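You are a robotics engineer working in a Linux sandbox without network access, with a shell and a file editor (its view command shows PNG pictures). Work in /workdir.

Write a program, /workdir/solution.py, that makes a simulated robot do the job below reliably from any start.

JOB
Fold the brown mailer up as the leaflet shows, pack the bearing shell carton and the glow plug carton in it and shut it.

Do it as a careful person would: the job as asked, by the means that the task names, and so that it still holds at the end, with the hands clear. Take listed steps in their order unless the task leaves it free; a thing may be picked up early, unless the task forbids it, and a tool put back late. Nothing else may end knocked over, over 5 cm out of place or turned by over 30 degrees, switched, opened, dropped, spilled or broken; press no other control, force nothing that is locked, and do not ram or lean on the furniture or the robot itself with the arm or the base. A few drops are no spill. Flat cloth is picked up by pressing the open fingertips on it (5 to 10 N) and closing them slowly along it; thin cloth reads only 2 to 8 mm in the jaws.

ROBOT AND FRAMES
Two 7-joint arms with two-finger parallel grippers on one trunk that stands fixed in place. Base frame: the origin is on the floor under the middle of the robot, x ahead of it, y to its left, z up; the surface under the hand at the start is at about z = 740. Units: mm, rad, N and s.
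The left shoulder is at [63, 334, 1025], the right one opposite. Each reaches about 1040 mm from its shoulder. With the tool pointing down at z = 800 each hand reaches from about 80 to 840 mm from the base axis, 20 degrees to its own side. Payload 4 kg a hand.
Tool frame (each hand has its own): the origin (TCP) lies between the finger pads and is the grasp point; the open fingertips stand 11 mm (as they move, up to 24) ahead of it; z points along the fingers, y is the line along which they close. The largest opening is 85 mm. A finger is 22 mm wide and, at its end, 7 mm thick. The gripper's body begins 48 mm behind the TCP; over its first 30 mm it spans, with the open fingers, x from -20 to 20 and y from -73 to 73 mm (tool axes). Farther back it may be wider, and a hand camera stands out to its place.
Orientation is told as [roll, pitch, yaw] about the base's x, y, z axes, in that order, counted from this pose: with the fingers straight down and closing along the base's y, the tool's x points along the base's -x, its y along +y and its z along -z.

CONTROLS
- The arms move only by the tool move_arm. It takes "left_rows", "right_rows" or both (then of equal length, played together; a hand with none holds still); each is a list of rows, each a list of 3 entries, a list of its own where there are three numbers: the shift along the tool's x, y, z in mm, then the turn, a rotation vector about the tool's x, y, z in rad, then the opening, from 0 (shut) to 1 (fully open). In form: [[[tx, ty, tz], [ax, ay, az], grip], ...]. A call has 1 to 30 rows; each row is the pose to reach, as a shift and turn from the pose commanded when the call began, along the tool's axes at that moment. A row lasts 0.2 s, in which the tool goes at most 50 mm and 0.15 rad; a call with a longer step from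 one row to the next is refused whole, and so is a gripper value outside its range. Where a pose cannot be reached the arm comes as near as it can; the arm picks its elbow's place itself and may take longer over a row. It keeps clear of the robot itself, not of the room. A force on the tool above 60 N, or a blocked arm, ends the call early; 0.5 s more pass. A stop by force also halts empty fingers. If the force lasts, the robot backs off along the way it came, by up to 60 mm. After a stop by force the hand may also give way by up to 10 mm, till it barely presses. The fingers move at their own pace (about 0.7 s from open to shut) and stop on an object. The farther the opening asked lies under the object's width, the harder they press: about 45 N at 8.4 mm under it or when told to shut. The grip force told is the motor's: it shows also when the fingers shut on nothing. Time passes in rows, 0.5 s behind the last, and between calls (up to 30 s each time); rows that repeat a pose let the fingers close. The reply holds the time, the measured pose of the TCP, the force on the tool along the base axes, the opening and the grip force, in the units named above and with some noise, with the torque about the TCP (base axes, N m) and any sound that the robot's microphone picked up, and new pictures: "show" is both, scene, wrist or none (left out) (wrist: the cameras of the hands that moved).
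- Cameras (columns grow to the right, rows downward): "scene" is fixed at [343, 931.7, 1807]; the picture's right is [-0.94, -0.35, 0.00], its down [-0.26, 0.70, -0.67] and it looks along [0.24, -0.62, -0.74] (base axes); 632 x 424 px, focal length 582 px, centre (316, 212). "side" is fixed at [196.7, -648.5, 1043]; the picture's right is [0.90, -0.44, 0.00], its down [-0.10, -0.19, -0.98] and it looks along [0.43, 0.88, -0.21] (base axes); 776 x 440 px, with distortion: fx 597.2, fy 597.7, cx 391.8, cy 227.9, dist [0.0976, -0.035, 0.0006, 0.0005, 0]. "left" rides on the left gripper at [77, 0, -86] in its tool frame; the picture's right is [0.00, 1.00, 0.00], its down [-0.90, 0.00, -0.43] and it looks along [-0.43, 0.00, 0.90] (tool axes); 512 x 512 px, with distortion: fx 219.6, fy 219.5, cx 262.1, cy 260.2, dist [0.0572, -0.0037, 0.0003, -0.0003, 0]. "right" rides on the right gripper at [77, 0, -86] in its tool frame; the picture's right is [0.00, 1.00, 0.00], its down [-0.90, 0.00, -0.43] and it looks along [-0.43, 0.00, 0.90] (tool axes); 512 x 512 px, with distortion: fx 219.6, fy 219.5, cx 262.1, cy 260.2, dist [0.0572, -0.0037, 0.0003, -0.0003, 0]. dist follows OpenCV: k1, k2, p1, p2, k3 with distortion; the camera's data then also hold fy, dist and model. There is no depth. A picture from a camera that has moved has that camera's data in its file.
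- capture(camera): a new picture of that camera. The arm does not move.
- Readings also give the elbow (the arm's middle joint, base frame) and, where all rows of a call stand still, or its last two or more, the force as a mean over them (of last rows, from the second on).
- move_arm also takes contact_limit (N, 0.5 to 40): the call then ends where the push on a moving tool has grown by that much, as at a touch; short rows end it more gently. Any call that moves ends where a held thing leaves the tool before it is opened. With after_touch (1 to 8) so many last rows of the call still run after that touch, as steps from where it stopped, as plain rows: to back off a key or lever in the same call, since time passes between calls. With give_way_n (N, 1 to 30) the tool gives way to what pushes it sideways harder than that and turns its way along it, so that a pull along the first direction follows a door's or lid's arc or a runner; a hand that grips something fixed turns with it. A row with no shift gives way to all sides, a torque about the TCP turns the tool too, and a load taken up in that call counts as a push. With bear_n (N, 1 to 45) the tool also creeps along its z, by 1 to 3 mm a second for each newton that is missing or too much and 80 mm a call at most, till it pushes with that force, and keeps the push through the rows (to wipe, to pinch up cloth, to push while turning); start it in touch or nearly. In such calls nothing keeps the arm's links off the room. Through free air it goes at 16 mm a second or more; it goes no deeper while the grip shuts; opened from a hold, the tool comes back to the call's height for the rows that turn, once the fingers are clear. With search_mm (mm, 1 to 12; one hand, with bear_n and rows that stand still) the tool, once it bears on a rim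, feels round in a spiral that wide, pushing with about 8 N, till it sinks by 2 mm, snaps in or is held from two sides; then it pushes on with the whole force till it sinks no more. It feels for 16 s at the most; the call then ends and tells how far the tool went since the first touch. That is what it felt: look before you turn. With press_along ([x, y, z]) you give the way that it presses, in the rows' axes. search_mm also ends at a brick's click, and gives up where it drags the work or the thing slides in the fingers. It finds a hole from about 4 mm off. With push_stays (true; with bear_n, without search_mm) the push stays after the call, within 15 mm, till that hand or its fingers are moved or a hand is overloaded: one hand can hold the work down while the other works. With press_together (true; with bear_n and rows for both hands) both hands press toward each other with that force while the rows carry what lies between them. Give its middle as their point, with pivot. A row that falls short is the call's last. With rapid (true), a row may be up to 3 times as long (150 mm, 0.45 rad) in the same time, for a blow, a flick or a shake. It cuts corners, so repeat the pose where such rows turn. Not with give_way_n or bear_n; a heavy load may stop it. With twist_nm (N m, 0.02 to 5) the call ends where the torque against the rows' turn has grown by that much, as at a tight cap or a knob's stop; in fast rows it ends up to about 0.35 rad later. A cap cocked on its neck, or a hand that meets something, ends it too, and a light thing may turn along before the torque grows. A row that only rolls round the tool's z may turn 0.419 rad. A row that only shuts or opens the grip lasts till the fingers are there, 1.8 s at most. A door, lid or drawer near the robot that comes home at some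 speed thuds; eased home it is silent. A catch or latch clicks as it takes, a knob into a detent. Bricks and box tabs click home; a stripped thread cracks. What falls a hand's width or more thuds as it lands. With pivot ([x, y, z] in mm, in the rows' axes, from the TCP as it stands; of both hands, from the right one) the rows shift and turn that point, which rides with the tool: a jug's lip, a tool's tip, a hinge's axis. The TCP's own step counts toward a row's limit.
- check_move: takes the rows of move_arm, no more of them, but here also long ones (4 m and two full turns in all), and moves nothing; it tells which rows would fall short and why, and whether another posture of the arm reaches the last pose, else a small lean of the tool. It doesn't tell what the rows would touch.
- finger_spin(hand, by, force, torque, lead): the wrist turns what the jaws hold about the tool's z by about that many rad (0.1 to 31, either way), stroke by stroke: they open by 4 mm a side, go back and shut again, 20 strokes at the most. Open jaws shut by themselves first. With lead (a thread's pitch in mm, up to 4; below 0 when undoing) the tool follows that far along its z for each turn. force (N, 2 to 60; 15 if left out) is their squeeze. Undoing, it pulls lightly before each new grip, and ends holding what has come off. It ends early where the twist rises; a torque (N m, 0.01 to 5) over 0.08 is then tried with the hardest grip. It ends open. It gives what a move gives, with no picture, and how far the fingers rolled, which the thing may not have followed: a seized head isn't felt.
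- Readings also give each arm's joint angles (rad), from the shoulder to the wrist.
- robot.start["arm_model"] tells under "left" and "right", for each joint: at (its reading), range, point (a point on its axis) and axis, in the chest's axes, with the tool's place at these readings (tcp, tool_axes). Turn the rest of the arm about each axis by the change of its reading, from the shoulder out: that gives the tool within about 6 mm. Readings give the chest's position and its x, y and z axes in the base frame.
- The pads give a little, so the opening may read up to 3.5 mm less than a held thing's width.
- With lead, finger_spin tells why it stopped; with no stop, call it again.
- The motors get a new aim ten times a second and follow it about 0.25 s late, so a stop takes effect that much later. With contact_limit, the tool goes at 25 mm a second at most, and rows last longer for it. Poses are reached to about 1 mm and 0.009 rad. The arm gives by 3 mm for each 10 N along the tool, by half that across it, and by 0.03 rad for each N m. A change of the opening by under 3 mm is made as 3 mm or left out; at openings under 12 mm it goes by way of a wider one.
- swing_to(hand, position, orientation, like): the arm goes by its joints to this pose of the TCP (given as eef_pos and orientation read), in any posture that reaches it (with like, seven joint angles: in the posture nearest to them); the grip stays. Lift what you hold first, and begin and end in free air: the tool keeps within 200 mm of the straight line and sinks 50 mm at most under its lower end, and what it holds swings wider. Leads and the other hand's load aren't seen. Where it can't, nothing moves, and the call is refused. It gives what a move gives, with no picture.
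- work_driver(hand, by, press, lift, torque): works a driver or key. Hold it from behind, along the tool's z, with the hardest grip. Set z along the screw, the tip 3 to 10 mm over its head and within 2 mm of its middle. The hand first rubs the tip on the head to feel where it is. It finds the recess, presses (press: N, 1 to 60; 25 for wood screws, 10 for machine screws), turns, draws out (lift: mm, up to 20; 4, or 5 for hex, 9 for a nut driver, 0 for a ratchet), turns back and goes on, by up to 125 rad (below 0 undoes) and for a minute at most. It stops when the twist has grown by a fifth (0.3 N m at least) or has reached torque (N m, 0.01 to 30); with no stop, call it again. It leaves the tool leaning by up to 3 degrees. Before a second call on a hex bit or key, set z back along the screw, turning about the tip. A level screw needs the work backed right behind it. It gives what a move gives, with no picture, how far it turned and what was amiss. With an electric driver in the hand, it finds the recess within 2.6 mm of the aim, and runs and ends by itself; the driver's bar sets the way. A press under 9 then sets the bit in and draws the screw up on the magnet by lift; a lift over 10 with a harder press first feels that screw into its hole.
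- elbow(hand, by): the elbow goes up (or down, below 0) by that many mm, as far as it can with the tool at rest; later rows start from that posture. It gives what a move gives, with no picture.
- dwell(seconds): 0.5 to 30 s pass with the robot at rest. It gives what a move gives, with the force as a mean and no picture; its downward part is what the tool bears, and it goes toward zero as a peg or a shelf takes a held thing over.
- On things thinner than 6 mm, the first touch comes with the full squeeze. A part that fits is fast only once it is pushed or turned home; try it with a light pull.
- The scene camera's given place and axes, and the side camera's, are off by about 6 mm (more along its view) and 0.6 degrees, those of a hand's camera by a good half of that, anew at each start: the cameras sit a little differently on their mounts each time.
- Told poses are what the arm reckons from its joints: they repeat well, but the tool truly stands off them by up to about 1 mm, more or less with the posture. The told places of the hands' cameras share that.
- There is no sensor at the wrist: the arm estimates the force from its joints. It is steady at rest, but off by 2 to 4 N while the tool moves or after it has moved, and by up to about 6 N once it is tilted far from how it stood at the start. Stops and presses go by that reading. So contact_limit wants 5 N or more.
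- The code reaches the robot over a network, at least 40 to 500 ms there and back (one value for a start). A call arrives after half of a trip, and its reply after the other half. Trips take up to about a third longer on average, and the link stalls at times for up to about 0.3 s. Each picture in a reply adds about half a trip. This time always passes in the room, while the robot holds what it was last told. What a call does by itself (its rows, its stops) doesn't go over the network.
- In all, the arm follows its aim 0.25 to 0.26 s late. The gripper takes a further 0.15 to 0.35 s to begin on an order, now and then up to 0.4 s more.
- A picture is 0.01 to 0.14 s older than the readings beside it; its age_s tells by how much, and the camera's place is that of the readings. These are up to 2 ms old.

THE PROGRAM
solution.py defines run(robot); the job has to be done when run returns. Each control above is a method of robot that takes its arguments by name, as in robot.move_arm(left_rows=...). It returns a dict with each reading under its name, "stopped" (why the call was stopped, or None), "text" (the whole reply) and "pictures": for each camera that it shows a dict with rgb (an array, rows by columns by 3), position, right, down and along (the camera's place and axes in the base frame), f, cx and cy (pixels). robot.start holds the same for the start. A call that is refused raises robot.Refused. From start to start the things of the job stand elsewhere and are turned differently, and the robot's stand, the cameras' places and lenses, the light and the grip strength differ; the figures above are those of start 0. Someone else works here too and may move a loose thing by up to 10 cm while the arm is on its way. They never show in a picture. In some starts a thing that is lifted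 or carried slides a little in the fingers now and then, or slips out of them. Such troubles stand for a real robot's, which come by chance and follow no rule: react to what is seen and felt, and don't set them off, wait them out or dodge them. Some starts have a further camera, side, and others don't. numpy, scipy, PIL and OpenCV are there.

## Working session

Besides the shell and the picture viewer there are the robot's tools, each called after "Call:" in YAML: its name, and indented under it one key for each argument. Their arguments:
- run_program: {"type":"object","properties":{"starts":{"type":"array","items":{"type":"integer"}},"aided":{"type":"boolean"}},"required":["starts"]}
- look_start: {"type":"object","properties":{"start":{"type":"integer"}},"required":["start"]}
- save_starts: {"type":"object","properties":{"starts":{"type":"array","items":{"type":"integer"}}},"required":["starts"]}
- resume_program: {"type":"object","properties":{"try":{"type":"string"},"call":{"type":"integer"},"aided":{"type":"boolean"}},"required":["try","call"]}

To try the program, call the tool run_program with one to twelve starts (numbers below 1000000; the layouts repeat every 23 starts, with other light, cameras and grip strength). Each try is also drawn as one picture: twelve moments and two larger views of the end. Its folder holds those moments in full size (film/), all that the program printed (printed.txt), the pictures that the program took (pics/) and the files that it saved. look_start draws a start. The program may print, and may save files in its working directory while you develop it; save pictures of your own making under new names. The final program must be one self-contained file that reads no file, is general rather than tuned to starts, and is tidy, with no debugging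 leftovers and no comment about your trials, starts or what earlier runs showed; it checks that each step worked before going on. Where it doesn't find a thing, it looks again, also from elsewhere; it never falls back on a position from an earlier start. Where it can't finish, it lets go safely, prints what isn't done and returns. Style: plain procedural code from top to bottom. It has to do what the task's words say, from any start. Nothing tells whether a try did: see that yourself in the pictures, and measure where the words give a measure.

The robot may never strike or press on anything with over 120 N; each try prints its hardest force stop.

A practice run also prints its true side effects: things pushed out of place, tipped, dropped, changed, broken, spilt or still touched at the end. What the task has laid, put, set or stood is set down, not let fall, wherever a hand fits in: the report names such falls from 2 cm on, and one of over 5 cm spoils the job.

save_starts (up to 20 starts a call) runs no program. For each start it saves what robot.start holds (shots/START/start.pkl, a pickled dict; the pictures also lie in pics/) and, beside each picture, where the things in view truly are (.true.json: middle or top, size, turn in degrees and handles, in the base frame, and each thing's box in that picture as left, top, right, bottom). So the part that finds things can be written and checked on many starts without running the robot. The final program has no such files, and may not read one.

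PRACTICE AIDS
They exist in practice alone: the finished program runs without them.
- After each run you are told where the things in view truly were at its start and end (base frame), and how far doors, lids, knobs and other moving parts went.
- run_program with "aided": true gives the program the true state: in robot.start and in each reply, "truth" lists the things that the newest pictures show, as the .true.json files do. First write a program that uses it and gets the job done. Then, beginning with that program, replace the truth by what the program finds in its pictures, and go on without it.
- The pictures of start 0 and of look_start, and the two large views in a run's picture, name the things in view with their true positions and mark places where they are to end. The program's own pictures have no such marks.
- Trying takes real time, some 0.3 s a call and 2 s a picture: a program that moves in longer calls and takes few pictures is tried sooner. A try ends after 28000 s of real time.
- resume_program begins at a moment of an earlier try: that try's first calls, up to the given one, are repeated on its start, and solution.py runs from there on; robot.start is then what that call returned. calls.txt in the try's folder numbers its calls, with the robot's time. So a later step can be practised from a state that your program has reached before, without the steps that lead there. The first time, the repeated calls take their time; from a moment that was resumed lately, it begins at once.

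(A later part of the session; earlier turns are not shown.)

Call:
run_program:
  starts: [1,6,14,18,2,7,4,5]
  aided: true

```text
start 1: the program ran to its end; ended at 1317 s after 537 calls; force stops 0; side effects: none; picture: runs/048_start1/film.png
truly, at the start (base frame, mm): brown mailer middle [387.0, 31.0, 741.0], turned -65.0 degrees; bearing shell carton middle [319.0, -261.0, 750.0], turned -154.0 degrees; brown mailer inside top [391.0, 32.0, 743.0], turned -65.0 degrees; glow plug carton middle [509.0, 471.0, 751.0], turned -15.0 degrees; brown mailer left lid wing middle [513.0, 221.0, 741.0], turned to 0.0 degrees (shut 90.0, open 0.0); brown mailer right inner wall middle [478.0, -161.0, 741.0], turned to 0.0 degrees (shut 90.0, open 0.0); brown mailer right wall top middle [462.0, -127.0, 741.0], turned to 0.0 degrees (shut 90.0, open 0.0); brown mailer tuck flap middle [647.0, 154.0, 741.0], turned to -0.0 degrees (shut 90.0, open 0.0); brown mailer right outer wall middle [446.0, -94.0, 741.0], turned to 0.0 degrees (shut 90.0, open 0.0); brown mailer left back ear middle [419.0, 188.0, 741.0], turned to 0.0 degrees (shut 90.0, open 0.0); brown mailer right back ear middle [530.0, -44.0, 741.0], turned to 0.0 degrees (shut 90.0, open 0.0); brown mailer lid middle [563.0, 114.0, 741.0], turned to -0.0 degrees (shut 90.0, open 0.0); brown mailer right front ear middle [355.0, -127.0, 741.0], turned to -0.0 degrees (shut 90.0, open 0.0); brown mailer right lid wing middle [614.0, 8.0, 741.0], turned to 0.0 degrees (shut 90.0, open 0.0); leaflet middle [817.0, 152.0, 873.0], turned -85.0 degrees; brown mailer back wall middle [476.0, 73.0, 741.0], turned to -0.0 degrees (shut 90.0, open 0.0)
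truly, at the end (base frame, mm): brown mailer middle [409.0, -27.0, 741.0], turned -104.0 degrees; bearing shell carton middle [407.0, -52.0, 753.0], turned 166.0 degrees; brown mailer inside top [412.0, -28.0, 743.0], turned -104.0 degrees; glow plug carton middle [426.0, 18.0, 754.0], turned -14.0 degrees; brown mailer right wall top middle [384.0, -124.0, 810.0], turned to 84.3 degrees (shut 90.0, open 0.0); brown mailer right lid wing middle [387.0, -114.0, 782.0], turned to 95.0 degrees (shut 90.0, open 0.0); brown mailer right back ear middle [418.0, -132.0, 774.0], turned to 89.6 degrees (shut 90.0, open 0.0); brown mailer right outer wall middle [383.0, -127.0, 776.0], turned to 89.6 degrees (shut 90.0, open 0.0); brown mailer right inner wall middle [385.0, -120.0, 777.0], turned to 95.0 degrees (shut 90.0, open 0.0); brown mailer lid middle [409.0, -27.0, 807.0], turned to 91.1 degrees (shut 90.0, open 0.0); brown mailer left wall top middle [433.0, 70.0, 809.0], turned to 91.3 degrees (shut 90.0, open 0.0); brown mailer right front ear middle [350.0, -115.0, 775.0], turned to 89.6 degrees (shut 90.0, open 0.0); brown mailer back wall middle [470.0, -42.0, 776.0], turned to 91.0 degrees (shut 90.0, open 0.0); brown mailer left lid wing middle [431.0, 60.0, 782.0], turned to 94.6 degrees (shut 90.0, open 0.0); brown mailer left front ear middle [398.0, 79.0, 775.0], turned to 89.6 degrees (shut 90.0, open 0.0); brown mailer left outer wall middle [434.0, 74.0, 776.0], turned to 89.6 degrees (shut 90.0, open 0.0)
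truly, parts that move: brown mailer left lid wing turns from 90 (shut) to 0 (open) degrees: 0 at the start, -20.9 to 160.7 on the way, 94.6 at the end; brown mailer right inner wall turns from 90 (shut) to 0 (open) degrees: 0 at the start, 0 to 120.6 on the way, 95 at the end; brown mailer right wall top turns from 90 (shut) to 0 (open) degrees: 0 at the start, 0 to 86.3 on the way, 84.3 at the end; brown mailer tuck flap turns from 90 (shut) to 0 (open) degrees: -0 at the start, -0.4 to 128.3 on the way, 88.6 at the end; brown mailer right outer wall turns from 90 (shut) to 0 (open) degrees: 0 at the start, -0.1 to 90.4 on the way, 89.6 at the end; brown mailer left back ear turns from 90 (shut) to 0 (open) degrees: 0 at the start, -27.8 to 143.8 on the way, 89.6 at the end; brown mailer right back ear turns from 90 (shut) to 0 (open) degrees: 0 at the start, -11.6 to 146.3 on the way, 89.6 at the end; brown mailer lid turns from 90 (shut) to 0 (open) degrees: -0 at the start, -29 to 91.1 on the way, 91.1 at the end
!! pack glow 361
Trouble: the glow plug carton is not square in the fingers
The mailer is folded, packed and shut.

start 6: the program ran to its end; ended at 1306 s after 483 calls; force stops 1, the hardest at 61 N; side effects: none; picture: runs/048_start6/film.png
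truly, at the start (base frame, mm): brown mailer middle [501.0, 14.0, 741.0], turned -104.0 degrees; bearing shell carton middle [423.0, -357.0, 750.0], turned 4.0 degrees; brown mailer inside top [505.0, 13.0, 743.0], turned -104.0 degrees; glow plug carton middle [567.0, 432.0, 751.0], turned -157.0 degrees; brown mailer left inner wall middle [554.0, 219.0, 741.0], turned to 0.0 degrees (shut 90.0, open 0.0); brown mailer left wall top middle [545.0, 184.0, 741.0], turned to 0.0 degrees (shut 90.0, open 0.0); brown mailer left front ear middle [440.0, 163.0, 741.0], turned to -0.0 degrees (shut 90.0, open 0.0); brown mailer left outer wall middle [536.0, 147.0, 741.0], turned to 0.0 degrees (shut 90.0, open 0.0); brown mailer right wall top middle [458.0, -155.0, 741.0], turned to 0.0 degrees (shut 90.0, open 0.0); brown mailer right outer wall middle [467.0, -119.0, 741.0], turned to 0.0 degrees (shut 90.0, open 0.0); brown mailer right inner wall middle [448.0, -191.0, 741.0], turned to 0.0 degrees (shut 90.0, open 0.0); brown mailer right front ear middle [376.0, -86.0, 741.0], turned to -0.0 degrees (shut 90.0, open 0.0); brown mailer right back ear middle [563.0, -135.0, 741.0], turned to 0.0 degrees (shut 90.0, open 0.0); brown mailer left back ear middle [627.0, 115.0, 741.0], turned to 0.0 degrees (shut 90.0, open 0.0); brown mailer front wall middle [407.0, 39.0, 741.0], turned to 0.0 degrees (shut 90.0, open 0.0); brown mailer back wall middle [596.0, -10.0, 741.0], turned to -0.0 degrees (shut 90.0, open 0.0)
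truly, at the end (base frame, mm): brown mailer middle [463.0, 80.0, 741.0], turned -90.0 degrees; bearing shell carton middle [459.0, -459.0, 750.0], turned 4.0 degrees; brown mailer inside top [467.0, 80.0, 743.0], turned -90.0 degrees; glow plug carton middle [458.0, 492.0, 751.0], turned -157.0 degrees; brown mailer tuck flap middle [566.0, 80.0, 961.0], turned to -0.0 degrees (shut 90.0, open 0.0); brown mailer left lid wing middle [551.0, 197.0, 871.0], turned to -3.9 degrees (shut 90.0, open 0.0); brown mailer lid middle [550.0, 80.0, 870.0], turned to -0.1 degrees (shut 90.0, open 0.0); brown mailer right lid wing middle [550.0, -38.0, 871.0], turned to 1.0 degrees (shut 90.0, open 0.0); brown mailer left front ear middle [426.0, 184.0, 776.0], turned to 82.3 degrees (shut 90.0, open 0.0); brown mailer left back ear middle [505.0, 184.0, 779.0], turned to 82.2 degrees (shut 90.0, open 0.0); brown mailer right inner wall middle [464.0, -36.0, 818.0], turned to 15.0 degrees (shut 90.0, open 0.0); brown mailer left wall top middle [463.0, 255.0, 742.0], turned to 1.1 degrees (shut 90.0, open 0.0); brown mailer right wall top middle [464.0, -65.0, 796.0], turned to 80.7 degrees (shut 90.0, open 0.0); brown mailer left inner wall middle [463.0, 291.0, 744.0], turned to 1.2 degrees (shut 90.0, open 0.0); brown mailer left outer wall middle [463.0, 217.0, 742.0], turned to 0.5 degrees (shut 90.0, open 0.0); brown mailer front wall middle [397.0, 80.0, 775.0], turned to 86.4 degrees (shut 90.0, open 0.0)
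truly, parts that move: brown mailer left inner wall turns from 90 (shut) to 0 (open) degrees: 0 at the start, 0 to 1.7 on the way, 1.2 at the end; brown mailer left wall top turns from 90 (shut) to 0 (open) degrees: 0 at the start, 0 to 2.2 on the way, 1.1 at the end; brown mailer left front ear turns from 90 (shut) to 0 (open) degrees: -0 at the start, -27.9 to 142.1 on the way, 82.3 at the end; brown mailer left outer wall turns from 90 (shut) to 0 (open) degrees: 0 at the start, 0 to 6.6 on the way, 0.5 at the end; brown mailer right wall top turns from 90 (shut) to 0 (open) degrees: 0 at the start, 0 to 135.5 on the way, 80.7 at the end; brown mailer right outer wall turns from 90 (shut) to 0 (open) degrees: 0 at the start, 0 to 90.4 on the way, 49.4 at the end; brown mailer right inner wall turns from 90 (shut) to 0 (open) degrees: 0 at the start, -16.7 to 120.5 on the way, 15 at the end; brown mailer right front ear turns from 90 (shut) to 0 (open) degrees: -0 at the start, -27.9 to 142.8 on the way, 83.9 at the end
Not done: lock the right side wall, lock the left side wall, pack the bearing shell carton, pack the glow plug carton, fold the right lid wing in, fold the left lid wing in, bend the tuck flap, shut the lid

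start 14: the program ran to its end; ended at 1301 s after 545 calls; force stops 1, the hardest at 61 N; side effects: none; picture: runs/048_start14/film.png
truly, at the start (base frame, mm): brown mailer middle [458.0, 59.0, 741.0], turned -81.0 degrees; bearing shell carton middle [620.0, -166.0, 750.0], turned -162.0 degrees; brown mailer inside top [462.0, 60.0, 743.0], turned -81.0 degrees; glow plug carton middle [434.0, 416.0, 751.0], turned 26.0 degrees; brown mailer right inner wall middle [490.0, -150.0, 741.0], turned to 0.0 degrees (shut 90.0, open 0.0); brown mailer right wall top middle [484.0, -114.0, 741.0], turned to 0.0 degrees (shut 90.0, open 0.0); brown mailer right outer wall middle [479.0, -77.0, 741.0], turned to 0.0 degrees (shut 90.0, open 0.0); brown mailer right back ear middle [573.0, -54.0, 741.0], turned to 0.0 degrees (shut 90.0, open 0.0); brown mailer right front ear middle [382.0, -83.0, 741.0], turned to -0.0 degrees (shut 90.0, open 0.0); brown mailer left inner wall middle [427.0, 268.0, 741.0], turned to 0.0 degrees (shut 90.0, open 0.0); brown mailer left wall top middle [432.0, 232.0, 741.0], turned to 0.0 degrees (shut 90.0, open 0.0); brown mailer left outer wall middle [438.0, 195.0, 741.0], turned to 0.0 degrees (shut 90.0, open 0.0); brown mailer left back ear middle [535.0, 201.0, 741.0], turned to 0.0 degrees (shut 90.0, open 0.0); brown mailer right lid wing middle [669.0, -28.0, 741.0], turned to 0.0 degrees (shut 90.0, open 0.0); brown mailer left front ear middle [344.0, 172.0, 741.0], turned to -0.0 degrees (shut 90.0, open 0.0); brown mailer back wall middle [556.0, 74.0, 741.0], turned to -0.0 degrees (shut 90.0, open 0.0)
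truly, at the end (base frame, mm): brown mailer middle [421.0, -19.0, 741.0], turned -104.0 degrees; bearing shell carton middle [464.0, -459.0, 750.0], turned -162.0 degrees; brown mailer inside top [425.0, -20.0, 743.0], turned -104.0 degrees; glow plug carton middle [464.0, 491.0, 751.0], turned 27.0 degrees; brown mailer right lid wing middle [458.0, -149.0, 873.0], turned to 1.0 degrees (shut 90.0, open 0.0); brown mailer tuck flap middle [490.0, -36.0, 965.0], turned to -0.0 degrees (shut 90.0, open 0.0); brown mailer left lid wing middle [517.0, 78.0, 873.0], turned to -3.3 degrees (shut 90.0, open 0.0); brown mailer lid middle [487.0, -35.0, 872.0], turned to -0.1 degrees (shut 90.0, open 0.0); brown mailer right wall top middle [396.0, -116.0, 810.0], turned to 79.5 degrees (shut 90.0, open 0.0); brown mailer right back ear middle [432.0, -125.0, 775.0], turned to 89.6 degrees (shut 90.0, open 0.0); brown mailer right outer wall middle [396.0, -119.0, 776.0], turned to 89.7 degrees (shut 90.0, open 0.0); brown mailer right inner wall middle [397.0, -112.0, 777.0], turned to 99.8 degrees (shut 90.0, open 0.0); brown mailer right front ear middle [361.0, -107.0, 775.0], turned to 89.6 degrees (shut 90.0, open 0.0); brown mailer left inner wall middle [460.0, 137.0, 784.0], turned to 41.8 degrees (shut 90.0, open 0.0); brown mailer left front ear middle [410.0, 91.0, 775.0], turned to 82.5 degrees (shut 90.0, open 0.0); brown mailer left back ear middle [485.0, 79.0, 775.0], turned to 67.6 degrees (shut 90.0, open 0.0)
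truly, parts that move: brown mailer right inner wall turns from 90 (shut) to 0 (open) degrees: 0 at the start, 0 to 120.6 on the way, 99.8 at the end; brown mailer right wall top turns from 90 (shut) to 0 (open) degrees: 0 at the start, 0 to 88.2 on the way, 79.5 at the end; brown mailer right outer wall turns from 90 (shut) to 0 (open) degrees: 0 at the start, -0.2 to 90.4 on the way, 89.7 at the end; brown mailer right back ear turns from 90 (shut) to 0 (open) degrees: 0 at the start, -11.8 to 147.2 on the way, 89.6 at the end; brown mailer right front ear turns from 90 (shut) to 0 (open) degrees: -0 at the start, -27.9 to 140.5 on the way, 89.6 at the end; brown mailer left inner wall turns from 90 (shut) to 0 (open) degrees: 0 at the start, -0.1 to 88.1 on the way, 41.8 at the end; brown mailer left wall top turns from 90 (shut) to 0 (open) degrees: 0 at the start, 0 to 145.2 on the way, 64.9 at the end; brown mailer left outer wall turns from 90 (shut) to 0 (open) degrees: 0 at the start, 0 to 20.1 on the way, 4.1 at the end
Not done: lock the left side wall, pack the bearing shell carton, pack the glow plug carton, fold the right lid wing in, fold the left lid wing in, bend the tuck flap, shut the lid

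start 18: the program ran to its end; ended at 1461 s after 543 calls; force stops 0; side effects: none; picture: runs/048_start18/film.png
truly, at the start (base frame, mm): brown mailer middle [610.0, 66.0, 741.0], turned -104.0 degrees; bearing shell carton middle [649.0, -337.0, 750.0], turned 25.0 degrees; brown mailer inside top [614.0, 65.0, 743.0], turned -104.0 degrees; glow plug carton middle [542.0, 367.0, 751.0], turned 15.0 degrees; brown mailer right inner wall middle [560.0, -139.0, 741.0], turned to 0.0 degrees (shut 90.0, open 0.0); brown mailer right wall top middle [569.0, -104.0, 741.0], turned to 0.0 degrees (shut 90.0, open 0.0); brown mailer right outer wall middle [578.0, -67.0, 741.0], turned to 0.0 degrees (shut 90.0, open 0.0); brown mailer right front ear middle [486.0, -36.0, 741.0], turned to -0.0 degrees (shut 90.0, open 0.0); brown mailer left front ear middle [547.0, 214.0, 741.0], turned to -0.0 degrees (shut 90.0, open 0.0); brown mailer right back ear middle [674.0, -82.0, 741.0], turned to 0.0 degrees (shut 90.0, open 0.0); brown mailer front wall middle [515.0, 89.0, 741.0], turned to 0.0 degrees (shut 90.0, open 0.0); brown mailer left outer wall middle [643.0, 200.0, 741.0], turned to 0.0 degrees (shut 90.0, open 0.0); brown mailer left wall top middle [652.0, 236.0, 741.0], turned to 0.0 degrees (shut 90.0, open 0.0); brown mailer left inner wall middle [660.0, 272.0, 741.0], turned to 0.0 degrees (shut 90.0, open 0.0); brown mailer right lid wing middle [772.0, -94.0, 741.0], turned to 0.0 degrees (shut 90.0, open 0.0); brown mailer back wall middle [706.0, 43.0, 741.0], turned to -0.0 degrees (shut 90.0, open 0.0)
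truly, at the end (base frame, mm): brown mailer middle [515.0, -26.0, 741.0], turned -104.0 degrees; bearing shell carton middle [513.0, -54.0, 753.0], turned -14.0 degrees; brown mailer inside top [519.0, -27.0, 743.0], turned -104.0 degrees; glow plug carton middle [530.0, 16.0, 754.0], turned -14.0 degrees; brown mailer right wall top middle [490.0, -123.0, 810.0], turned to 85.3 degrees (shut 90.0, open 0.0); brown mailer right lid wing middle [493.0, -113.0, 782.0], turned to 95.0 degrees (shut 90.0, open 0.0); brown mailer right front ear middle [456.0, -114.0, 775.0], turned to 89.6 degrees (shut 90.0, open 0.0); brown mailer right outer wall middle [489.0, -126.0, 776.0], turned to 89.6 degrees (shut 90.0, open 0.0); brown mailer right inner wall middle [491.0, -119.0, 777.0], turned to 94.1 degrees (shut 90.0, open 0.0); brown mailer right back ear middle [524.0, -131.0, 774.0], turned to 89.6 degrees (shut 90.0, open 0.0); brown mailer lid middle [515.0, -26.0, 807.0], turned to 91.1 degrees (shut 90.0, open 0.0); brown mailer left wall top middle [539.0, 71.0, 810.0], turned to 89.8 degrees (shut 90.0, open 0.0); brown mailer front wall middle [452.0, -10.0, 775.0], turned to 89.4 degrees (shut 90.0, open 0.0); brown mailer tuck flap middle [455.0, -11.0, 774.0], turned to 88.5 degrees (shut 90.0, open 0.0); brown mailer back wall middle [576.0, -42.0, 776.0], turned to 91.0 degrees (shut 90.0, open 0.0); brown mailer left front ear middle [505.0, 80.0, 775.0], turned to 89.6 degrees (shut 90.0, open 0.0)
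truly, parts that move: brown mailer right inner wall turns from 90 (shut) to 0 (open) degrees: 0 at the start, 0 to 121.1 on the way, 94.1 at the end; brown mailer right wall top turns from 90 (shut) to 0 (open) degrees: 0 at the start, 0 to 87 on the way, 85.3 at the end; brown mailer right outer wall turns from 90 (shut) to 0 (open) degrees: 0 at the start, -0.2 to 90.4 on the way, 89.6 at the end; brown mailer right front ear turns from 90 (shut) to 0 (open) degrees: -0 at the start, -23.6 to 143.9 on the way, 89.6 at the end; brown mailer left front ear turns from 90 (shut) to 0 (open) degrees: -0 at the start, -23.6 to 145.6 on the way, 89.6 at the end; brown mailer right back ear turns from 90 (shut) to 0 (open) degrees: 0 at the start, -9.3 to 144.6 on the way, 89.6 at the end; brown mailer front wall turns from 90 (shut) to 0 (open) degrees: 0 at the start, 0 to 145 on the way, 89.4 at the end; brown mailer left outer wall turns from 90 (shut) to 0 (open) degrees: 0 at the start, -0.6 to 90.4 on the way, 89.6 at the end
!! set_aside bear 49
Trouble: the bearing shell carton could not be set down
The mailer is folded, packed and shut.

start 2: the program ran to its end; ended at 1326 s after 556 calls; force stops 0; side effects: none; picture: runs/048_start2/film.png
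truly, at the start (base frame, mm): brown mailer middle [544.0, 88.0, 741.0], turned -119.0 degrees; bearing shell carton middle [482.0, -281.0, 750.0], turned -147.0 degrees; brown mailer inside top [547.0, 86.0, 743.0], turned -119.0 degrees; glow plug carton middle [452.0, 353.0, 751.0], turned -159.0 degrees; brown mailer left front ear middle [521.0, 247.0, 741.0], turned to -0.0 degrees (shut 90.0, open 0.0); brown mailer right back ear middle [566.0, -71.0, 741.0], turned to 0.0 degrees (shut 90.0, open 0.0); brown mailer right inner wall middle [441.0, -97.0, 741.0], turned to 0.0 degrees (shut 90.0, open 0.0); brown mailer right wall top middle [459.0, -65.0, 741.0], turned to 0.0 degrees (shut 90.0, open 0.0); brown mailer right outer wall middle [477.0, -32.0, 741.0], turned to 0.0 degrees (shut 90.0, open 0.0); brown mailer front wall middle [458.0, 135.0, 741.0], turned to 0.0 degrees (shut 90.0, open 0.0); brown mailer right lid wing middle [658.0, -109.0, 741.0], turned to 0.0 degrees (shut 90.0, open 0.0); brown mailer left outer wall middle [610.0, 208.0, 741.0], turned to 0.0 degrees (shut 90.0, open 0.0); brown mailer left wall top middle [628.0, 241.0, 741.0], turned to 0.0 degrees (shut 90.0, open 0.0); brown mailer left inner wall middle [646.0, 273.0, 741.0], turned to 0.0 degrees (shut 90.0, open 0.0); brown mailer back wall middle [630.0, 41.0, 741.0], turned to -0.0 degrees (shut 90.0, open 0.0); brown mailer right front ear middle [397.0, 22.0, 741.0], turned to -0.0 degrees (shut 90.0, open 0.0)
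truly, at the end (base frame, mm): brown mailer middle [433.0, -25.0, 741.0], turned -104.0 degrees; bearing shell carton middle [433.0, -53.0, 753.0], turned 166.0 degrees; brown mailer inside top [437.0, -25.0, 743.0], turned -104.0 degrees; glow plug carton middle [450.0, 18.0, 754.0], turned 167.0 degrees; brown mailer right wall top middle [409.0, -122.0, 810.0], turned to 86.2 degrees (shut 90.0, open 0.0); brown mailer right lid wing middle [412.0, -112.0, 782.0], turned to 93.6 degrees (shut 90.0, open 0.0); brown mailer right outer wall middle [409.0, -125.0, 776.0], turned to 89.6 degrees (shut 90.0, open 0.0); brown mailer right inner wall middle [410.0, -118.0, 776.0], turned to 93.2 degrees (shut 90.0, open 0.0); brown mailer right back ear middle [443.0, -130.0, 774.0], turned to 89.6 degrees (shut 90.0, open 0.0); brown mailer lid middle [434.0, -25.0, 807.0], turned to 91.1 degrees (shut 90.0, open 0.0); brown mailer right front ear middle [375.0, -113.0, 775.0], turned to 89.6 degrees (shut 90.0, open 0.0); brown mailer left wall top middle [457.0, 73.0, 810.0], turned to 89.6 degrees (shut 90.0, open 0.0); brown mailer back wall middle [495.0, -40.0, 776.0], turned to 91.0 degrees (shut 90.0, open 0.0); brown mailer left lid wing middle [455.0, 63.0, 782.0], turned to 94.4 degrees (shut 90.0, open 0.0); brown mailer left front ear middle [423.0, 81.0, 775.0], turned to 89.6 degrees (shut 90.0, open 0.0); brown mailer left outer wall middle [458.0, 76.0, 776.0], turned to 89.6 degrees (shut 90.0, open 0.0)
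truly, parts that move: brown mailer left front ear turns from 90 (shut) to 0 (open) degrees: -0 at the start, -27.9 to 142.7 on the way, 89.6 at the end; brown mailer right back ear turns from 90 (shut) to 0 (open) degrees: 0 at the start, -11.8 to 147.7 on the way, 89.6 at the end; brown mailer right inner wall turns from 90 (shut) to 0 (open) degrees: 0 at the start, 0 to 120.3 on the way, 93.2 at the end; brown mailer right wall top turns from 90 (shut) to 0 (open) degrees: 0 at the start, 0 to 87.9 on the way, 86.2 at the end; brown mailer right outer wall turns from 90 (shut) to 0 (open) degrees: 0 at the start, 0 to 90.4 on the way, 89.6 at the end; brown mailer front wall turns from 90 (shut) to 0 (open) degrees: 0 at the start, 0 to 146.7 on the way, 89.3 at the end; brown mailer right lid wing turns from 90 (shut) to 0 (open) degrees: 0 at the start, 0 to 159.7 on the way, 93.6 at the end; brown mailer left outer wall turns from 90 (shut) to 0 (open) degrees: 0 at the start, 0 to 90.4 on the way, 89.6 at the end
!! set_aside bear 49
Trouble: the right hand was stopped on its way
The mailer is folded, packed and shut.

start 7: the program ran to its end; ended at 1228 s after 535 calls; force stops 0; side effects: none; picture: runs/048_start7/film.png
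truly, at the start (base frame, mm): brown mailer middle [537.0, 107.0, 741.0], turned -116.0 degrees; bearing shell carton middle [526.0, -247.0, 750.0], turned 153.0 degrees; brown mailer inside top [541.0, 105.0, 743.0], turned -116.0 degrees; glow plug carton middle [447.0, 359.0, 751.0], turned -69.0 degrees; brown mailer right inner wall middle [446.0, -84.0, 741.0], turned to 0.0 degrees (shut 90.0, open 0.0); brown mailer right back ear middle [569.0, -51.0, 741.0], turned to 0.0 degrees (shut 90.0, open 0.0); brown mailer right wall top middle [462.0, -51.0, 741.0], turned to 0.0 degrees (shut 90.0, open 0.0); brown mailer right outer wall middle [478.0, -17.0, 741.0], turned to 0.0 degrees (shut 90.0, open 0.0); brown mailer left front ear middle [506.0, 265.0, 741.0], turned to -0.0 degrees (shut 90.0, open 0.0); brown mailer right lid wing middle [663.0, -84.0, 741.0], turned to 0.0 degrees (shut 90.0, open 0.0); brown mailer front wall middle [449.0, 149.0, 741.0], turned to 0.0 degrees (shut 90.0, open 0.0); brown mailer left outer wall middle [597.0, 231.0, 741.0], turned to 0.0 degrees (shut 90.0, open 0.0); brown mailer left wall top middle [613.0, 264.0, 741.0], turned to 0.0 degrees (shut 90.0, open 0.0); brown mailer left inner wall middle [629.0, 298.0, 741.0], turned to 0.0 degrees (shut 90.0, open 0.0); brown mailer right front ear middle [395.0, 32.0, 741.0], turned to -0.0 degrees (shut 90.0, open 0.0); brown mailer back wall middle [626.0, 64.0, 741.0], turned to -0.0 degrees (shut 90.0, open 0.0)
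truly, at the end (base frame, mm): brown mailer middle [420.0, -26.0, 741.0], turned -104.0 degrees; bearing shell carton middle [419.0, -55.0, 753.0], turned 166.0 degrees; brown mailer inside top [424.0, -27.0, 743.0], turned -104.0 degrees; glow plug carton middle [436.0, 17.0, 754.0], turned -14.0 degrees; brown mailer right wall top middle [395.0, -123.0, 810.0], turned to 85.5 degrees (shut 90.0, open 0.0); brown mailer right lid wing middle [398.0, -115.0, 782.0], turned to 91.3 degrees (shut 90.0, open 0.0); brown mailer right back ear middle [429.0, -131.0, 774.0], turned to 89.6 degrees (shut 90.0, open 0.0); brown mailer right outer wall middle [394.0, -126.0, 776.0], turned to 89.6 degrees (shut 90.0, open 0.0); brown mailer right inner wall middle [396.0, -119.0, 777.0], turned to 93.9 degrees (shut 90.0, open 0.0); brown mailer lid middle [420.0, -26.0, 807.0], turned to 91.1 degrees (shut 90.0, open 0.0); brown mailer left wall top middle [444.0, 71.0, 809.0], turned to 91.4 degrees (shut 90.0, open 0.0); brown mailer right front ear middle [361.0, -114.0, 775.0], turned to 89.6 degrees (shut 90.0, open 0.0); brown mailer back wall middle [481.0, -42.0, 776.0], turned to 91.0 degrees (shut 90.0, open 0.0); brown mailer left lid wing middle [442.0, 61.0, 782.0], turned to 94.6 degrees (shut 90.0, open 0.0); brown mailer left front ear middle [410.0, 80.0, 775.0], turned to 89.6 degrees (shut 90.0, open 0.0); brown mailer left outer wall middle [445.0, 74.0, 776.0], turned to 89.6 degrees (shut 90.0, open 0.0)
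truly, parts that move: brown mailer right inner wall turns from 90 (shut) to 0 (open) degrees: 0 at the start, 0 to 120.4 on the way, 93.9 at the end; brown mailer right back ear turns from 90 (shut) to 0 (open) degrees: 0 at the start, -11.6 to 146.2 on the way, 89.6 at the end; brown mailer right wall top turns from 90 (shut) to 0 (open) degrees: 0 at the start, 0 to 87.5 on the way, 85.5 at the end; brown mailer right outer wall turns from 90 (shut) to 0 (open) degrees: 0 at the start, -0.2 to 90.4 on the way, 89.6 at the end; brown mailer left front ear turns from 90 (shut) to 0 (open) degrees: -0 at the start, -27 to 141.9 on the way, 89.6 at the end; brown mailer right lid wing turns from 90 (shut) to 0 (open) degrees: 0 at the start, 0 to 162.5 on the way, 91.3 at the end; brown mailer front wall turns from 90 (shut) to 0 (open) degrees: 0 at the start, 0 to 146.2 on the way, 89.4 at the end; brown mailer left outer wall turns from 90 (shut) to 0 (open) degrees: 0 at the start, 0 to 90.4 on the way, 89.6 at the end
The mailer is folded, packed and shut.

start 4: the program ran to its end; ended at 1274 s after 532 calls; force stops 0; side effects: none; picture: runs/048_start4/film.png
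truly, at the start (base frame, mm): brown mailer middle [552.0, 109.0, 741.0], turned -57.0 degrees; bearing shell carton middle [495.0, -314.0, 750.0], turned -60.0 degrees; brown mailer inside top [555.0, 112.0, 743.0], turned -57.0 degrees; glow plug carton middle [513.0, 418.0, 751.0], turned 145.0 degrees; brown mailer left wall top middle [457.0, 257.0, 741.0], turned to 0.0 degrees (shut 90.0, open 0.0); brown mailer left inner wall middle [438.0, 288.0, 741.0], turned to 0.0 degrees (shut 90.0, open 0.0); brown mailer left outer wall middle [478.0, 225.0, 741.0], turned to 0.0 degrees (shut 90.0, open 0.0); brown mailer front wall middle [470.0, 57.0, 741.0], turned to 0.0 degrees (shut 90.0, open 0.0); brown mailer left back ear middle [564.0, 270.0, 741.0], turned to 0.0 degrees (shut 90.0, open 0.0); brown mailer right front ear middle [540.0, -51.0, 741.0], turned to -0.0 degrees (shut 90.0, open 0.0); brown mailer left front ear middle [401.0, 166.0, 741.0], turned to -0.0 degrees (shut 90.0, open 0.0); brown mailer left lid wing middle [653.0, 314.0, 741.0], turned to 0.0 degrees (shut 90.0, open 0.0); brown mailer back wall middle [635.0, 162.0, 741.0], turned to -0.0 degrees (shut 90.0, open 0.0); brown mailer right outer wall middle [626.0, -6.0, 741.0], turned to 0.0 degrees (shut 90.0, open 0.0); brown mailer right wall top middle [646.0, -38.0, 741.0], turned to 0.0 degrees (shut 90.0, open 0.0); brown mailer lid middle [716.0, 214.0, 741.0], turned to -0.0 degrees (shut 90.0, open 0.0)
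truly, at the end (base frame, mm): brown mailer middle [433.0, -25.0, 741.0], turned -104.0 degrees; bearing shell carton middle [433.0, -54.0, 753.0], turned -15.0 degrees; brown mailer inside top [437.0, -26.0, 743.0], turned -104.0 degrees; glow plug carton middle [452.0, 18.0, 754.0], turned 166.0 degrees; brown mailer right wall top middle [409.0, -122.0, 810.0], turned to 85.8 degrees (shut 90.0, open 0.0); brown mailer right lid wing middle [411.0, -114.0, 782.0], turned to 90.6 degrees (shut 90.0, open 0.0); brown mailer right outer wall middle [408.0, -125.0, 776.0], turned to 89.6 degrees (shut 90.0, open 0.0); brown mailer right inner wall middle [410.0, -118.0, 777.0], turned to 93.6 degrees (shut 90.0, open 0.0); brown mailer right back ear middle [442.0, -131.0, 774.0], turned to 89.6 degrees (shut 90.0, open 0.0); brown mailer lid middle [434.0, -25.0, 807.0], turned to 91.0 degrees (shut 90.0, open 0.0); brown mailer right front ear middle [374.0, -113.0, 775.0], turned to 89.6 degrees (shut 90.0, open 0.0); brown mailer left wall top middle [458.0, 72.0, 809.0], turned to 91.5 degrees (shut 90.0, open 0.0); brown mailer back wall middle [495.0, -41.0, 776.0], turned to 91.0 degrees (shut 90.0, open 0.0); brown mailer left front ear middle [424.0, 81.0, 775.0], turned to 89.6 degrees (shut 90.0, open 0.0); brown mailer left lid wing middle [456.0, 62.0, 782.0], turned to 93.7 degrees (shut 90.0, open 0.0); brown mailer left outer wall middle [459.0, 75.0, 776.0], turned to 89.6 degrees (shut 90.0, open 0.0)
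truly, parts that move: brown mailer left wall top turns from 90 (shut) to 0 (open) degrees: 0 at the start, 0 to 99.4 on the way, 91.5 at the end; brown mailer left inner wall turns from 90 (shut) to 0 (open) degrees: 0 at the start, 0 to 107.9 on the way, 87.9 at the end; brown mailer left outer wall turns from 90 (shut) to 0 (open) degrees: 0 at the start, 0 to 90.4 on the way, 89.6 at the end; brown mailer front wall turns from 90 (shut) to 0 (open) degrees: 0 at the start, 0 to 146.9 on the way, 89.3 at the end; brown mailer left back ear turns from 90 (shut) to 0 (open) degrees: 0 at the start, -27.8 to 146.8 on the way, 89.6 at the end; brown mailer right front ear turns from 90 (shut) to 0 (open) degrees: -0 at the start, -27.9 to 142.1 on the way, 89.6 at the end; brown mailer left front ear turns from 90 (shut) to 0 (open) degrees: -0 at the start, -27.9 to 141.3 on the way, 89.6 at the end; brown mailer left lid wing turns from 90 (shut) to 0 (open) degrees: 0 at the start, -20.4 to 158.9 on the way, 93.7 at the end
The mailer is folded, packed and shut.

start 5: the program ran to its end; ended at 1377 s after 528 calls; force stops 0; side effects: none; picture: runs/048_start5/film.png
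truly, at the start (base frame, mm): brown mailer middle [560.0, 118.0, 741.0], turned -93.0 degrees; bearing shell carton middle [449.0, -257.0, 750.0], turned -26.0 degrees; brown mailer inside top [564.0, 118.0, 743.0], turned -93.0 degrees; glow plug carton middle [500.0, 448.0, 751.0], turned 158.0 degrees; brown mailer right inner wall middle [550.0, -93.0, 741.0], turned to 0.0 degrees (shut 90.0, open 0.0); brown mailer right wall top middle [552.0, -56.0, 741.0], turned to 0.0 degrees (shut 90.0, open 0.0); brown mailer right outer wall middle [554.0, -19.0, 741.0], turned to 0.0 degrees (shut 90.0, open 0.0); brown mailer right front ear middle [457.0, -6.0, 741.0], turned to -0.0 degrees (shut 90.0, open 0.0); brown mailer left inner wall middle [570.0, 330.0, 741.0], turned to 0.0 degrees (shut 90.0, open 0.0); brown mailer right back ear middle [651.0, -15.0, 741.0], turned to 0.0 degrees (shut 90.0, open 0.0); brown mailer left wall top middle [569.0, 293.0, 741.0], turned to 0.0 degrees (shut 90.0, open 0.0); brown mailer left front ear middle [470.0, 251.0, 741.0], turned to -0.0 degrees (shut 90.0, open 0.0); brown mailer left outer wall middle [567.0, 256.0, 741.0], turned to 0.0 degrees (shut 90.0, open 0.0); brown mailer front wall middle [463.0, 123.0, 741.0], turned to 0.0 degrees (shut 90.0, open 0.0); brown mailer right lid wing middle [750.0, -9.0, 741.0], turned to 0.0 degrees (shut 90.0, open 0.0); brown mailer back wall middle [658.0, 113.0, 741.0], turned to -0.0 degrees (shut 90.0, open 0.0)
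truly, at the end (base frame, mm): brown mailer middle [431.0, -26.0, 741.0], turned -104.0 degrees; bearing shell carton middle [429.0, -55.0, 753.0], turned -15.0 degrees; brown mailer inside top [434.0, -27.0, 743.0], turned -104.0 degrees; glow plug carton middle [448.0, 21.0, 754.0], turned 166.0 degrees; brown mailer right wall top middle [406.0, -123.0, 810.0], turned to 85.2 degrees (shut 90.0, open 0.0); brown mailer right lid wing middle [409.0, -113.0, 782.0], turned to 94.9 degrees (shut 90.0, open 0.0); brown mailer right outer wall middle [405.0, -127.0, 776.0], turned to 89.6 degrees (shut 90.0, open 0.0); brown mailer right inner wall middle [407.0, -120.0, 777.0], turned to 94.2 degrees (shut 90.0, open 0.0); brown mailer right back ear middle [439.0, -132.0, 774.0], turned to 89.6 degrees (shut 90.0, open 0.0); brown mailer lid middle [431.0, -26.0, 807.0], turned to 91.1 degrees (shut 90.0, open 0.0); brown mailer right front ear middle [371.0, -114.0, 775.0], turned to 89.6 degrees (shut 90.0, open 0.0); brown mailer left wall top middle [455.0, 71.0, 809.0], turned to 90.6 degrees (shut 90.0, open 0.0); brown mailer back wall middle [492.0, -42.0, 776.0], turned to 91.0 degrees (shut 90.0, open 0.0); brown mailer left lid wing middle [453.0, 61.0, 782.0], turned to 95.0 degrees (shut 90.0, open 0.0); brown mailer left front ear middle [421.0, 80.0, 775.0], turned to 89.6 degrees (shut 90.0, open 0.0); brown mailer left outer wall middle [456.0, 74.0, 776.0], turned to 89.6 degrees (shut 90.0, open 0.0)
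truly, parts that move: brown mailer right inner wall turns from 90 (shut) to 0 (open) degrees: 0 at the start, 0 to 120.4 on the way, 94.2 at the end; brown mailer right wall top turns from 90 (shut) to 0 (open) degrees: 0 at the start, 0 to 87.4 on the way, 85.2 at the end; brown mailer right outer wall turns from 90 (shut) to 0 (open) degrees: 0 at the start, 0 to 90.4 on the way, 89.6 at the end; brown mailer right front ear turns from 90 (shut) to 0 (open) degrees: -0 at the start, -27.9 to 142.6 on the way, 89.6 at the end; brown mailer left inner wall turns from 90 (shut) to 0 (open) degrees: 0 at the start, 0 to 104.5 on the way, 88.8 at the end; brown mailer right back ear turns from 90 (shut) to 0 (open) degrees: 0 at the start, -10.3 to 147.3 on the way, 89.6 at the end; brown mailer left wall top turns from 90 (shut) to 0 (open) degrees: 0 at the start, 0 to 99.7 on the way, 90.6 at the end; brown mailer left front ear turns from 90 (shut) to 0 (open) degrees: -0 at the start, -27.9 to 141 on the way, 89.6 at the end
The mailer is folded, packed and shut.
```

```bash
cd /workdir; ./rv 048 5 2>&1 | cut -c1-150 | head -70
```

```text
== 048_start1 The mailer is folded, packed and shut. | 17 steps, 535 1316.6 s
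NOTE rating 109 left 0.09
NOTE rating 176 left -0.04
TROUBLE pack glow Trouble('the glow plug carton is not square in the fingers') 
NOTE rating 404 left -0.03
NOTE rating 418 right 0.07
  repeated {'pack glow': 2}
   FIT 9 picture_from err [-0.6, 0.8, -0.1] sup [0.85, 0.0] moved 15 feR0/-13
   FIT 11 picture_from err [-0.0, -0.8, 0.4] sup [0.83, 0.0] moved 2 feR0/-13 feL0/-13
   FIT 12 picture_from err [0.9, -0.4, 0.0] sup [0.79, 0.0] moved 1 feR0/-12 feL0/-12
   FIT 13 picture_from err [1.2, -0.5, 0.3] sup [0.81, 0.0] moved 1 feR0/-12 feL0/-12
   FIT 14 picture_from err [0.6, 0.1, 0.3] sup [0.8, 0.0] moved 1 feR0/-12 feL0/-12
   FIT 15 picture_from err [1.4, 1.2, 0.3] sup [0.86, 0.0] moved 1 beL83/75 feR0/-12
   FIT 16 picture_from err [-0.1, 0.1, 0.0] sup [0.89, 0.0] moved 1 beL83/75 feR0/-12
   FIT 18 picture_from err [-1.2, 2.3, -0.3] sup [0.77, 0.0] moved 2 beL83/75 feR0/-12
   FIT 19 picture_from err [-1.7, 2.6, -0.4] sup [0.81, 0.0] moved 1 beL83/75 feR0/-12
   FIT 20 picture_from err [-1.1, 3.9, -0.1] sup [0.76, 0.0] moved 1 beL83/75 feR0/-12
== 048_start14 Not done: lock the left side wall, pack the bearing shell carton, pack the glow plug carto | 14 steps, 545 1301.2 s
NOTE rating 194 left -0.01
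NOTE 380 stopped in row 10 (left hand): the force on the tool passed its limit at 61 N (the readings are from after the stop); the
  repeated {'fold_side 1': 4}
   FIT 11 picture_from err [0.4, -1.4, 0.2] sup [0.86, 0.0] moved 10 feR0/-13 feL0/-13
   FIT 13 picture_from err [0.9, -1.6, 0.3] sup [0.84, 0.0] moved 2 feR0/-13 feL0/-13
   FIT 14 picture_from err [1.2, -1.8, 0.4] sup [0.79, 0.0] moved 1 feR0/-12 feL0/-12
   FIT 15 picture_from err [0.8, -1.7, 0.8] sup [0.78, 0.0] moved 2 feR0/-12 feL0/-12
   FIT 16 picture_from err [1.7, -1.7, 0.9] sup [0.82, 0.0] moved 1 feR0/-12 feL0/-12
   FIT 17 picture_from err [2.1, -2.4, 0.7] sup [0.88, 0.0] moved 1 feR0/-12 beL82/67
   FIT 18 picture_from err [0.0, -1.2, 0.6] sup [0.89, 0.0] moved 2 feR0/-12 beL82/67
   FIT 20 picture_from err [1.5, 1.9, -0.3] sup [0.82, 0.0] moved 4 feR0/-12 beL82/68
   FIT 21 picture_from err [1.1, 2.1, -0.3] sup [0.82, 0.0] moved 1 feR0/-12 beL82/68
   FIT 22 picture_from err [2.4, 1.9, -0.6] sup [0.8, 0.0] moved 0 feR0/-12 beL82/68
   FIT 23 picture_from err [1.8, 1.1, -0.5] sup [0.87, 0.0] moved 1 beR84/76 beL82/68
   FIT 24 picture_from err [1.6, 2.1, -0.2] sup [0.88, 0.0] moved 4 beL82/68
   FIT 25 picture_from err [0.2, 1.5, 0.0] sup [0.94, 0.0] moved 2 beL82/68
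   FIT 27 picture_from err [1.2, -2.9, 0.1] sup [0.85, 0.0] moved 5 beL82/68
   FIT 28 picture_from err [1.4, -1.0, 0.1] sup [0.87, 0.0] moved 1 oL14/5 beL90/68 feL90/82
   FIT 29 picture_from err [-0.4, -5.4, -0.4] sup [0.79, 0.01] moved 21 oL44/5 beL90/84 feL90/82
   FIT 30 picture_from err [-0.2, -7.3, 0.0] sup [0.78, 0.01] moved 2 oL44/5 beL90/84 feL90/82
   FIT 31 picture_from err [0.4, -5.5, 0.5] sup [0.88, 0.0] moved 4 iR90/100 tR90/80 oL25/4 beL90/68 feL90/72
   FIT 32 picture_from err [0.3, -4.7, 0.2] sup [0.89, 0.0] moved 1 iR90/100 tR90/80 oL24/4 beL90/68 feL90/82
== 048_start18 The mailer is folded, packed and shut. | 17 steps, 541 1460.1 s
TROUBLE set_aside bear Trouble('the bearing shell carton could not be set down') 
== 048_start2 The mailer is folded, packed and shut. | 18 steps, 556 1325.3 s
TROUBLE set_aside bear Trouble('the right hand was stopped on its way') 
NOTE rating 221 left 0.03
NOTE rating 424 left 0.04
  repeated {'set_aside bear': 2}
   FIT 14 picture_from err [2.0, 1.3, 0.4] sup [0.86, 0.0] moved 8 feL0/-12 feR0/-12
   FIT 16 picture_from err [2.1, -2.6, 0.6] sup [0.82, 0.0] moved 4 feL0/-12 feR0/-12
   FIT 17 picture_from err [1.5, -2.3, 0.6] sup [0.78, 0.0] moved 1 feL0/-12 feR0/-12
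   FIT 18 picture_from err [2.4, -2.8, 1.1] sup [0.8, 0.0] moved 1 feL0/-12 feR0/-12
   FIT 19 picture_from err [3.7, -2.6, 1.1] sup [0.81, 0.0] moved 2 feL0/-12 feR0/-12
   FIT 20 picture_from err [3.5, -3.2, 0.8] sup [0.88, 0.0] moved 1 feR0/-12 beL83/75
   FIT 21 picture_from err [2.3, -2.4, 0.7] sup [0.91, 0.0] moved 2 feR0/-12 beL83/75
   FIT 23 picture_from err [3.0, 0.4, -0.2] sup [0.81, 0.0] moved 6 feR0/-12 beL83/75
   FIT 24 picture_from err [2.0, 1.1, -0.3] sup [0.8, 0.0] moved 2 feR0/-12 beL83/75
   FIT 25 picture_from err [3.3, 1.5, -0.1] sup [0.81, 0.0] moved 1 feR0/-12 beL83/75
== 048_start4 The mailer is folded, packed and shut. | 17 steps, 531 1274.3 s
NOTE rating 196 left 0.03
NOTE rating 399 left 0.04
   FIT 11 picture_from err [1.4, -0.8, 0.1] sup [0.86, 0.0] moved 11 feR0/-13 feL0/-13
   FIT 13 picture_from err [1.6, -1.2, 0.3] sup [0.83, 0.0] moved 2 feR0/-13 feL0/-13
   FIT 14 picture_from err [2.3, -1.6, 0.1] sup [0.79, 0.0] moved 1 feR0/-13 feL0/-12
   FIT 15 picture_from err [1.5, -1.1, 0.2] sup [0.8, 0.0] moved 1 feR0/-13 feL0/-12
   FIT 16 picture_from err [2.7, -1.5, 0.2] sup [0.79, 0.0] moved 1 feR0/-13 feL0/-12
   FIT 17 picture_from err [1.2, -0.6, -0.2] sup [0.87, 0.0] moved 1 beL84/72 feR0/-13
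   FIT 18 picture_from err [0.4, -0.5, -0.4] sup [0.91, 0.0] moved 1 beL84/72 feR0/-13
   FIT 20 picture_from err [1.7, 1.0, -0.3] sup [0.81, 0.0] moved 4 beL84/72 feR0/-13
   FIT 21 picture_from err [2.1, 1.8, -0.4] sup [0.81, 0.0] moved 1 beL84/72 feR0/-13
   FIT 22 picture_from err [3.1, 2.0, -0.1] sup [0.8, 0.0] moved 1 beL84/72 feR0/-13
```

```bash
cd /workdir && grep -E '^(BEGIN|STEP) fold_(side|ear)' runs/048_start6/log.txt | cut -c1-110 | head -16; n=$(grep 'BEGIN fold_side' runs/048_start6/log.txt | head -1 | awk '{print $4}'); ./lg 048_start6 $n $((n+42)) | cut -c1-170
```

```text
BEGIN fold_ear 1 1 148
STEP fold_ear 1 1 #169 ba=76 beL=85 |417 -24 -15
BEGIN fold_ear -1 1 169
STEP fold_ear -1 1 #184 feL=83 |417 -24 -15
BEGIN fold_ear 1 -1 184
STEP fold_ear 1 -1 #222 ba=79 beR=86 |417 137 -14
BEGIN fold_ear -1 -1 222
STEP fold_ear -1 -1 #243 beR=76 feR=84 |459 78 -1
BEGIN fold_side -1 243
STEP fold_side -1 #302 beR=86 iR=71 oR=52 tR=40 |461 78 0
BEGIN fold_side -1 302
STEP fold_side -1 #361 beL=82 iR=14 oR=46 tR=82 |462 79 0
BEGIN fold_side -1 361
STEP fold_side -1 #419 oR=49 |463 80 0
BEGIN fold_side -1 419
STEP fold_side -1 #478  |463 80 0

#244 swing_to hand: right,  rating 0.29837774080572044 r tip [-56.2, -154.1, 463.7] F [-0.2, -0.9, 2.2] gap 85.1
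#245 right: 8 r tip [-11.9, -274.4, 196.6] F [-0.8, -0.1, 1.9] gap 0.0
#246 left: 6 l tip [-67.0, 49.7, 52.6] F [2.5, 1.2, -2.6] gap 2.9
#247 right: 4 r tip [-9.7, -273.3, 45.7] F [-0.9, -0.6, 1.3] gap 0.0
#248 right: 7 r tip [-10.5, -220.1, 46.7] F [0.2, -2.6, 0.1] gap 0.0
#249 left: 6 l tip [-67.7, 42.7, 32.4] F [1.8, 1.2, -1.2] gap 2.9
#250 right: 30 r tip [-10.4, -99.4, 94.0] F [-1.5, -0.4, 3.5] gap 51.8
#251 right: 10 r tip [-10.9, -88.7, 69.8] F [-1.1, -1.3, 4.2] gap 57.9
#252 right: 13 r tip [-10.1, -82.4, 43.2] F [-0.4, -2.3, 5.6] gap 50.6
#253 right: 14 r tip [-10.4, -95.0, 33.9] F [-1.2, 4.4, 8.5] gap 25.3
#254 right: 3 r tip [-11.5, -98.6, 36.1] F [-2.1, 1.4, 0.2] gap 19.8
#255 right: 13 stopped in row 13 (right hand): the held thing left the tool; the commanded pose is now the measured one r tip [17.6, -99.0, 27.8] F [-1.5, 0.2, 0.5] gap 1
#256 right: 1 r tip [20.2, -98.8, 26.7] F [-0.0, 0.4, 4.2] gap 14.1
#257 right: 12 r tip [18.7, -98.7, 13.5] F [-1.9, -5.8, 34.8] gap 14.7
#258 right: 5 r tip [18.6, -99.7, 13.1] F [-3.8, -6.9, 34.3] gap 12.5
#259 dwell seconds: 1 l tip [-66.7, 42.6, 32.7] F [0.3, -0.3, -4.0] gap 3.2 r tip [18.8, -99.5, 13.0] F [-2.3, -6.2, 33.9] gap 12.2
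#260 right: 5 r tip [18.2, -101.3, 13.9] F [-1.4, -1.7, 2.6] gap 12.8
#261 dwell seconds: 2 l tip [-66.2, 42.0, 32.5] F [1.5, 0.3, -3.1] gap 2.9 r tip [18.2, -101.3, 13.9] F [-1.5, -1.8, 2.8] gap 12.8
#262 right: 5 r tip [19.5, -99.7, 19.2] F [-0.1, -0.9, -2.1] gap 13.1
#263 right: 10 r tip [19.5, -98.6, 13.2] F [-1.4, -5.7, 31.6] gap 13.4
#264 right: 5 r tip [19.5, -98.9, 13.1] F [-0.8, -6.9, 34.4] gap 13.1
#265 dwell seconds: 1 l tip [-66.4, 42.3, 32.9] F [0.2, 3.1, 0.1] gap 3.2 r tip [19.6, -99.0, 13.1] F [-0.5, -6.9, 34.4] gap 12.5
#266 right: 5 r tip [19.1, -100.2, 14.0] F [0.0, -1.1, 3.3] gap 12.8
#267 dwell seconds: 2 l tip [-65.9, 41.8, 32.5] F [1.7, 0.4, -1.1] gap 3.2 r tip [19.0, -100.2, 13.9] F [0.1, -1.0, 3.3] gap 12.8
#268 right: 5 r tip [19.8, -99.7, 19.1] F [-2.3, -2.2, 0.2] gap 13.1
#269 right: 10 r tip [19.5, -98.8, 13.3] F [-0.5, -4.3, 31.6] gap 14.1
#270 right: 5 r tip [19.2, -99.8, 12.9] F [-1.7, -7.2, 31.2] gap 11.2
#271 dwell seconds: 1 l tip [-66.5, 42.7, 32.9] F [-0.9, 3.3, 0.1] gap 3.2 r tip [19.4, -99.5, 12.8] F [1.6, -7.3, 33.8] gap 11.2
#272 right: 5 r tip [18.7, -100.2, 13.7] F [-0.5, -2.3, 2.2] gap 12.8
#273 dwell seconds: 2 l tip [-65.8, 42.1, 32.5] F [1.3, 1.0, -1.5] gap 3.2 r tip [18.6, -100.1, 13.7] F [-0.4, -2.3, 2.3] gap 12.8
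#274 right: 5 r tip [19.7, -100.0, 18.5] F [-1.7, -2.5, -0.5] gap 13.1
#275 right: 10 r tip [19.6, -98.8, 13.6] F [-3.3, -6.6, 32.2] gap 14.1
#276 right: 5 r tip [19.3, -99.5, 13.3] F [-2.5, -7.3, 34.3] gap 12.5
#277 dwell seconds: 1 l tip [-66.4, 42.6, 33.0] F [0.3, 2.2, -1.7] gap 3.2 r tip [19.4, -99.4, 13.2] F [-4.4, -6.3, 30.5] gap 11.5
#278 right: 5 r tip [18.9, -100.9, 14.0] F [-0.9, -1.1, 7.1] gap 12.8
#279 dwell seconds: 2 l tip [-65.8, 42.1, 32.6] F [1.5, -0.1, -2.0] gap 3.2 r tip [18.9, -100.9, 14.0] F [-0.9, -1.1, 7.4] gap 12.8
#280 right: 5 r tip [20.1, -99.7, 19.3] F [-0.8, -3.0, -0.3] gap 13.1
#281 right: 10 r tip [19.4, -98.9, 13.2] F [-1.1, -9.1, 31.4] gap 14.1
#282 right: 5 r tip [18.9, -99.9, 13.0] F [-3.4, -8.8, 33.1] gap 11.2
#283 dwell seconds: 1 l tip [-66.6, 42.6, 32.7] F [0.1, 0.7, -4.6] gap 3.2 r tip [19.2, -99.7, 12.9] F [-1.8, -7.2, 33.9] gap 10.9
#284 right: 5 r tip [18.4, -101.0, 13.8] F [-0.8, -1.4, 4.3] gap 12.8
#285 dwell seconds: 2 l tip [-65.9, 42.0, 32.5] F [1.2, 0.3, -2.5] gap 2.9 r tip [18.5, -101.1, 13.8] F [-1.0, -1.5, 4.4] gap 12.8
```

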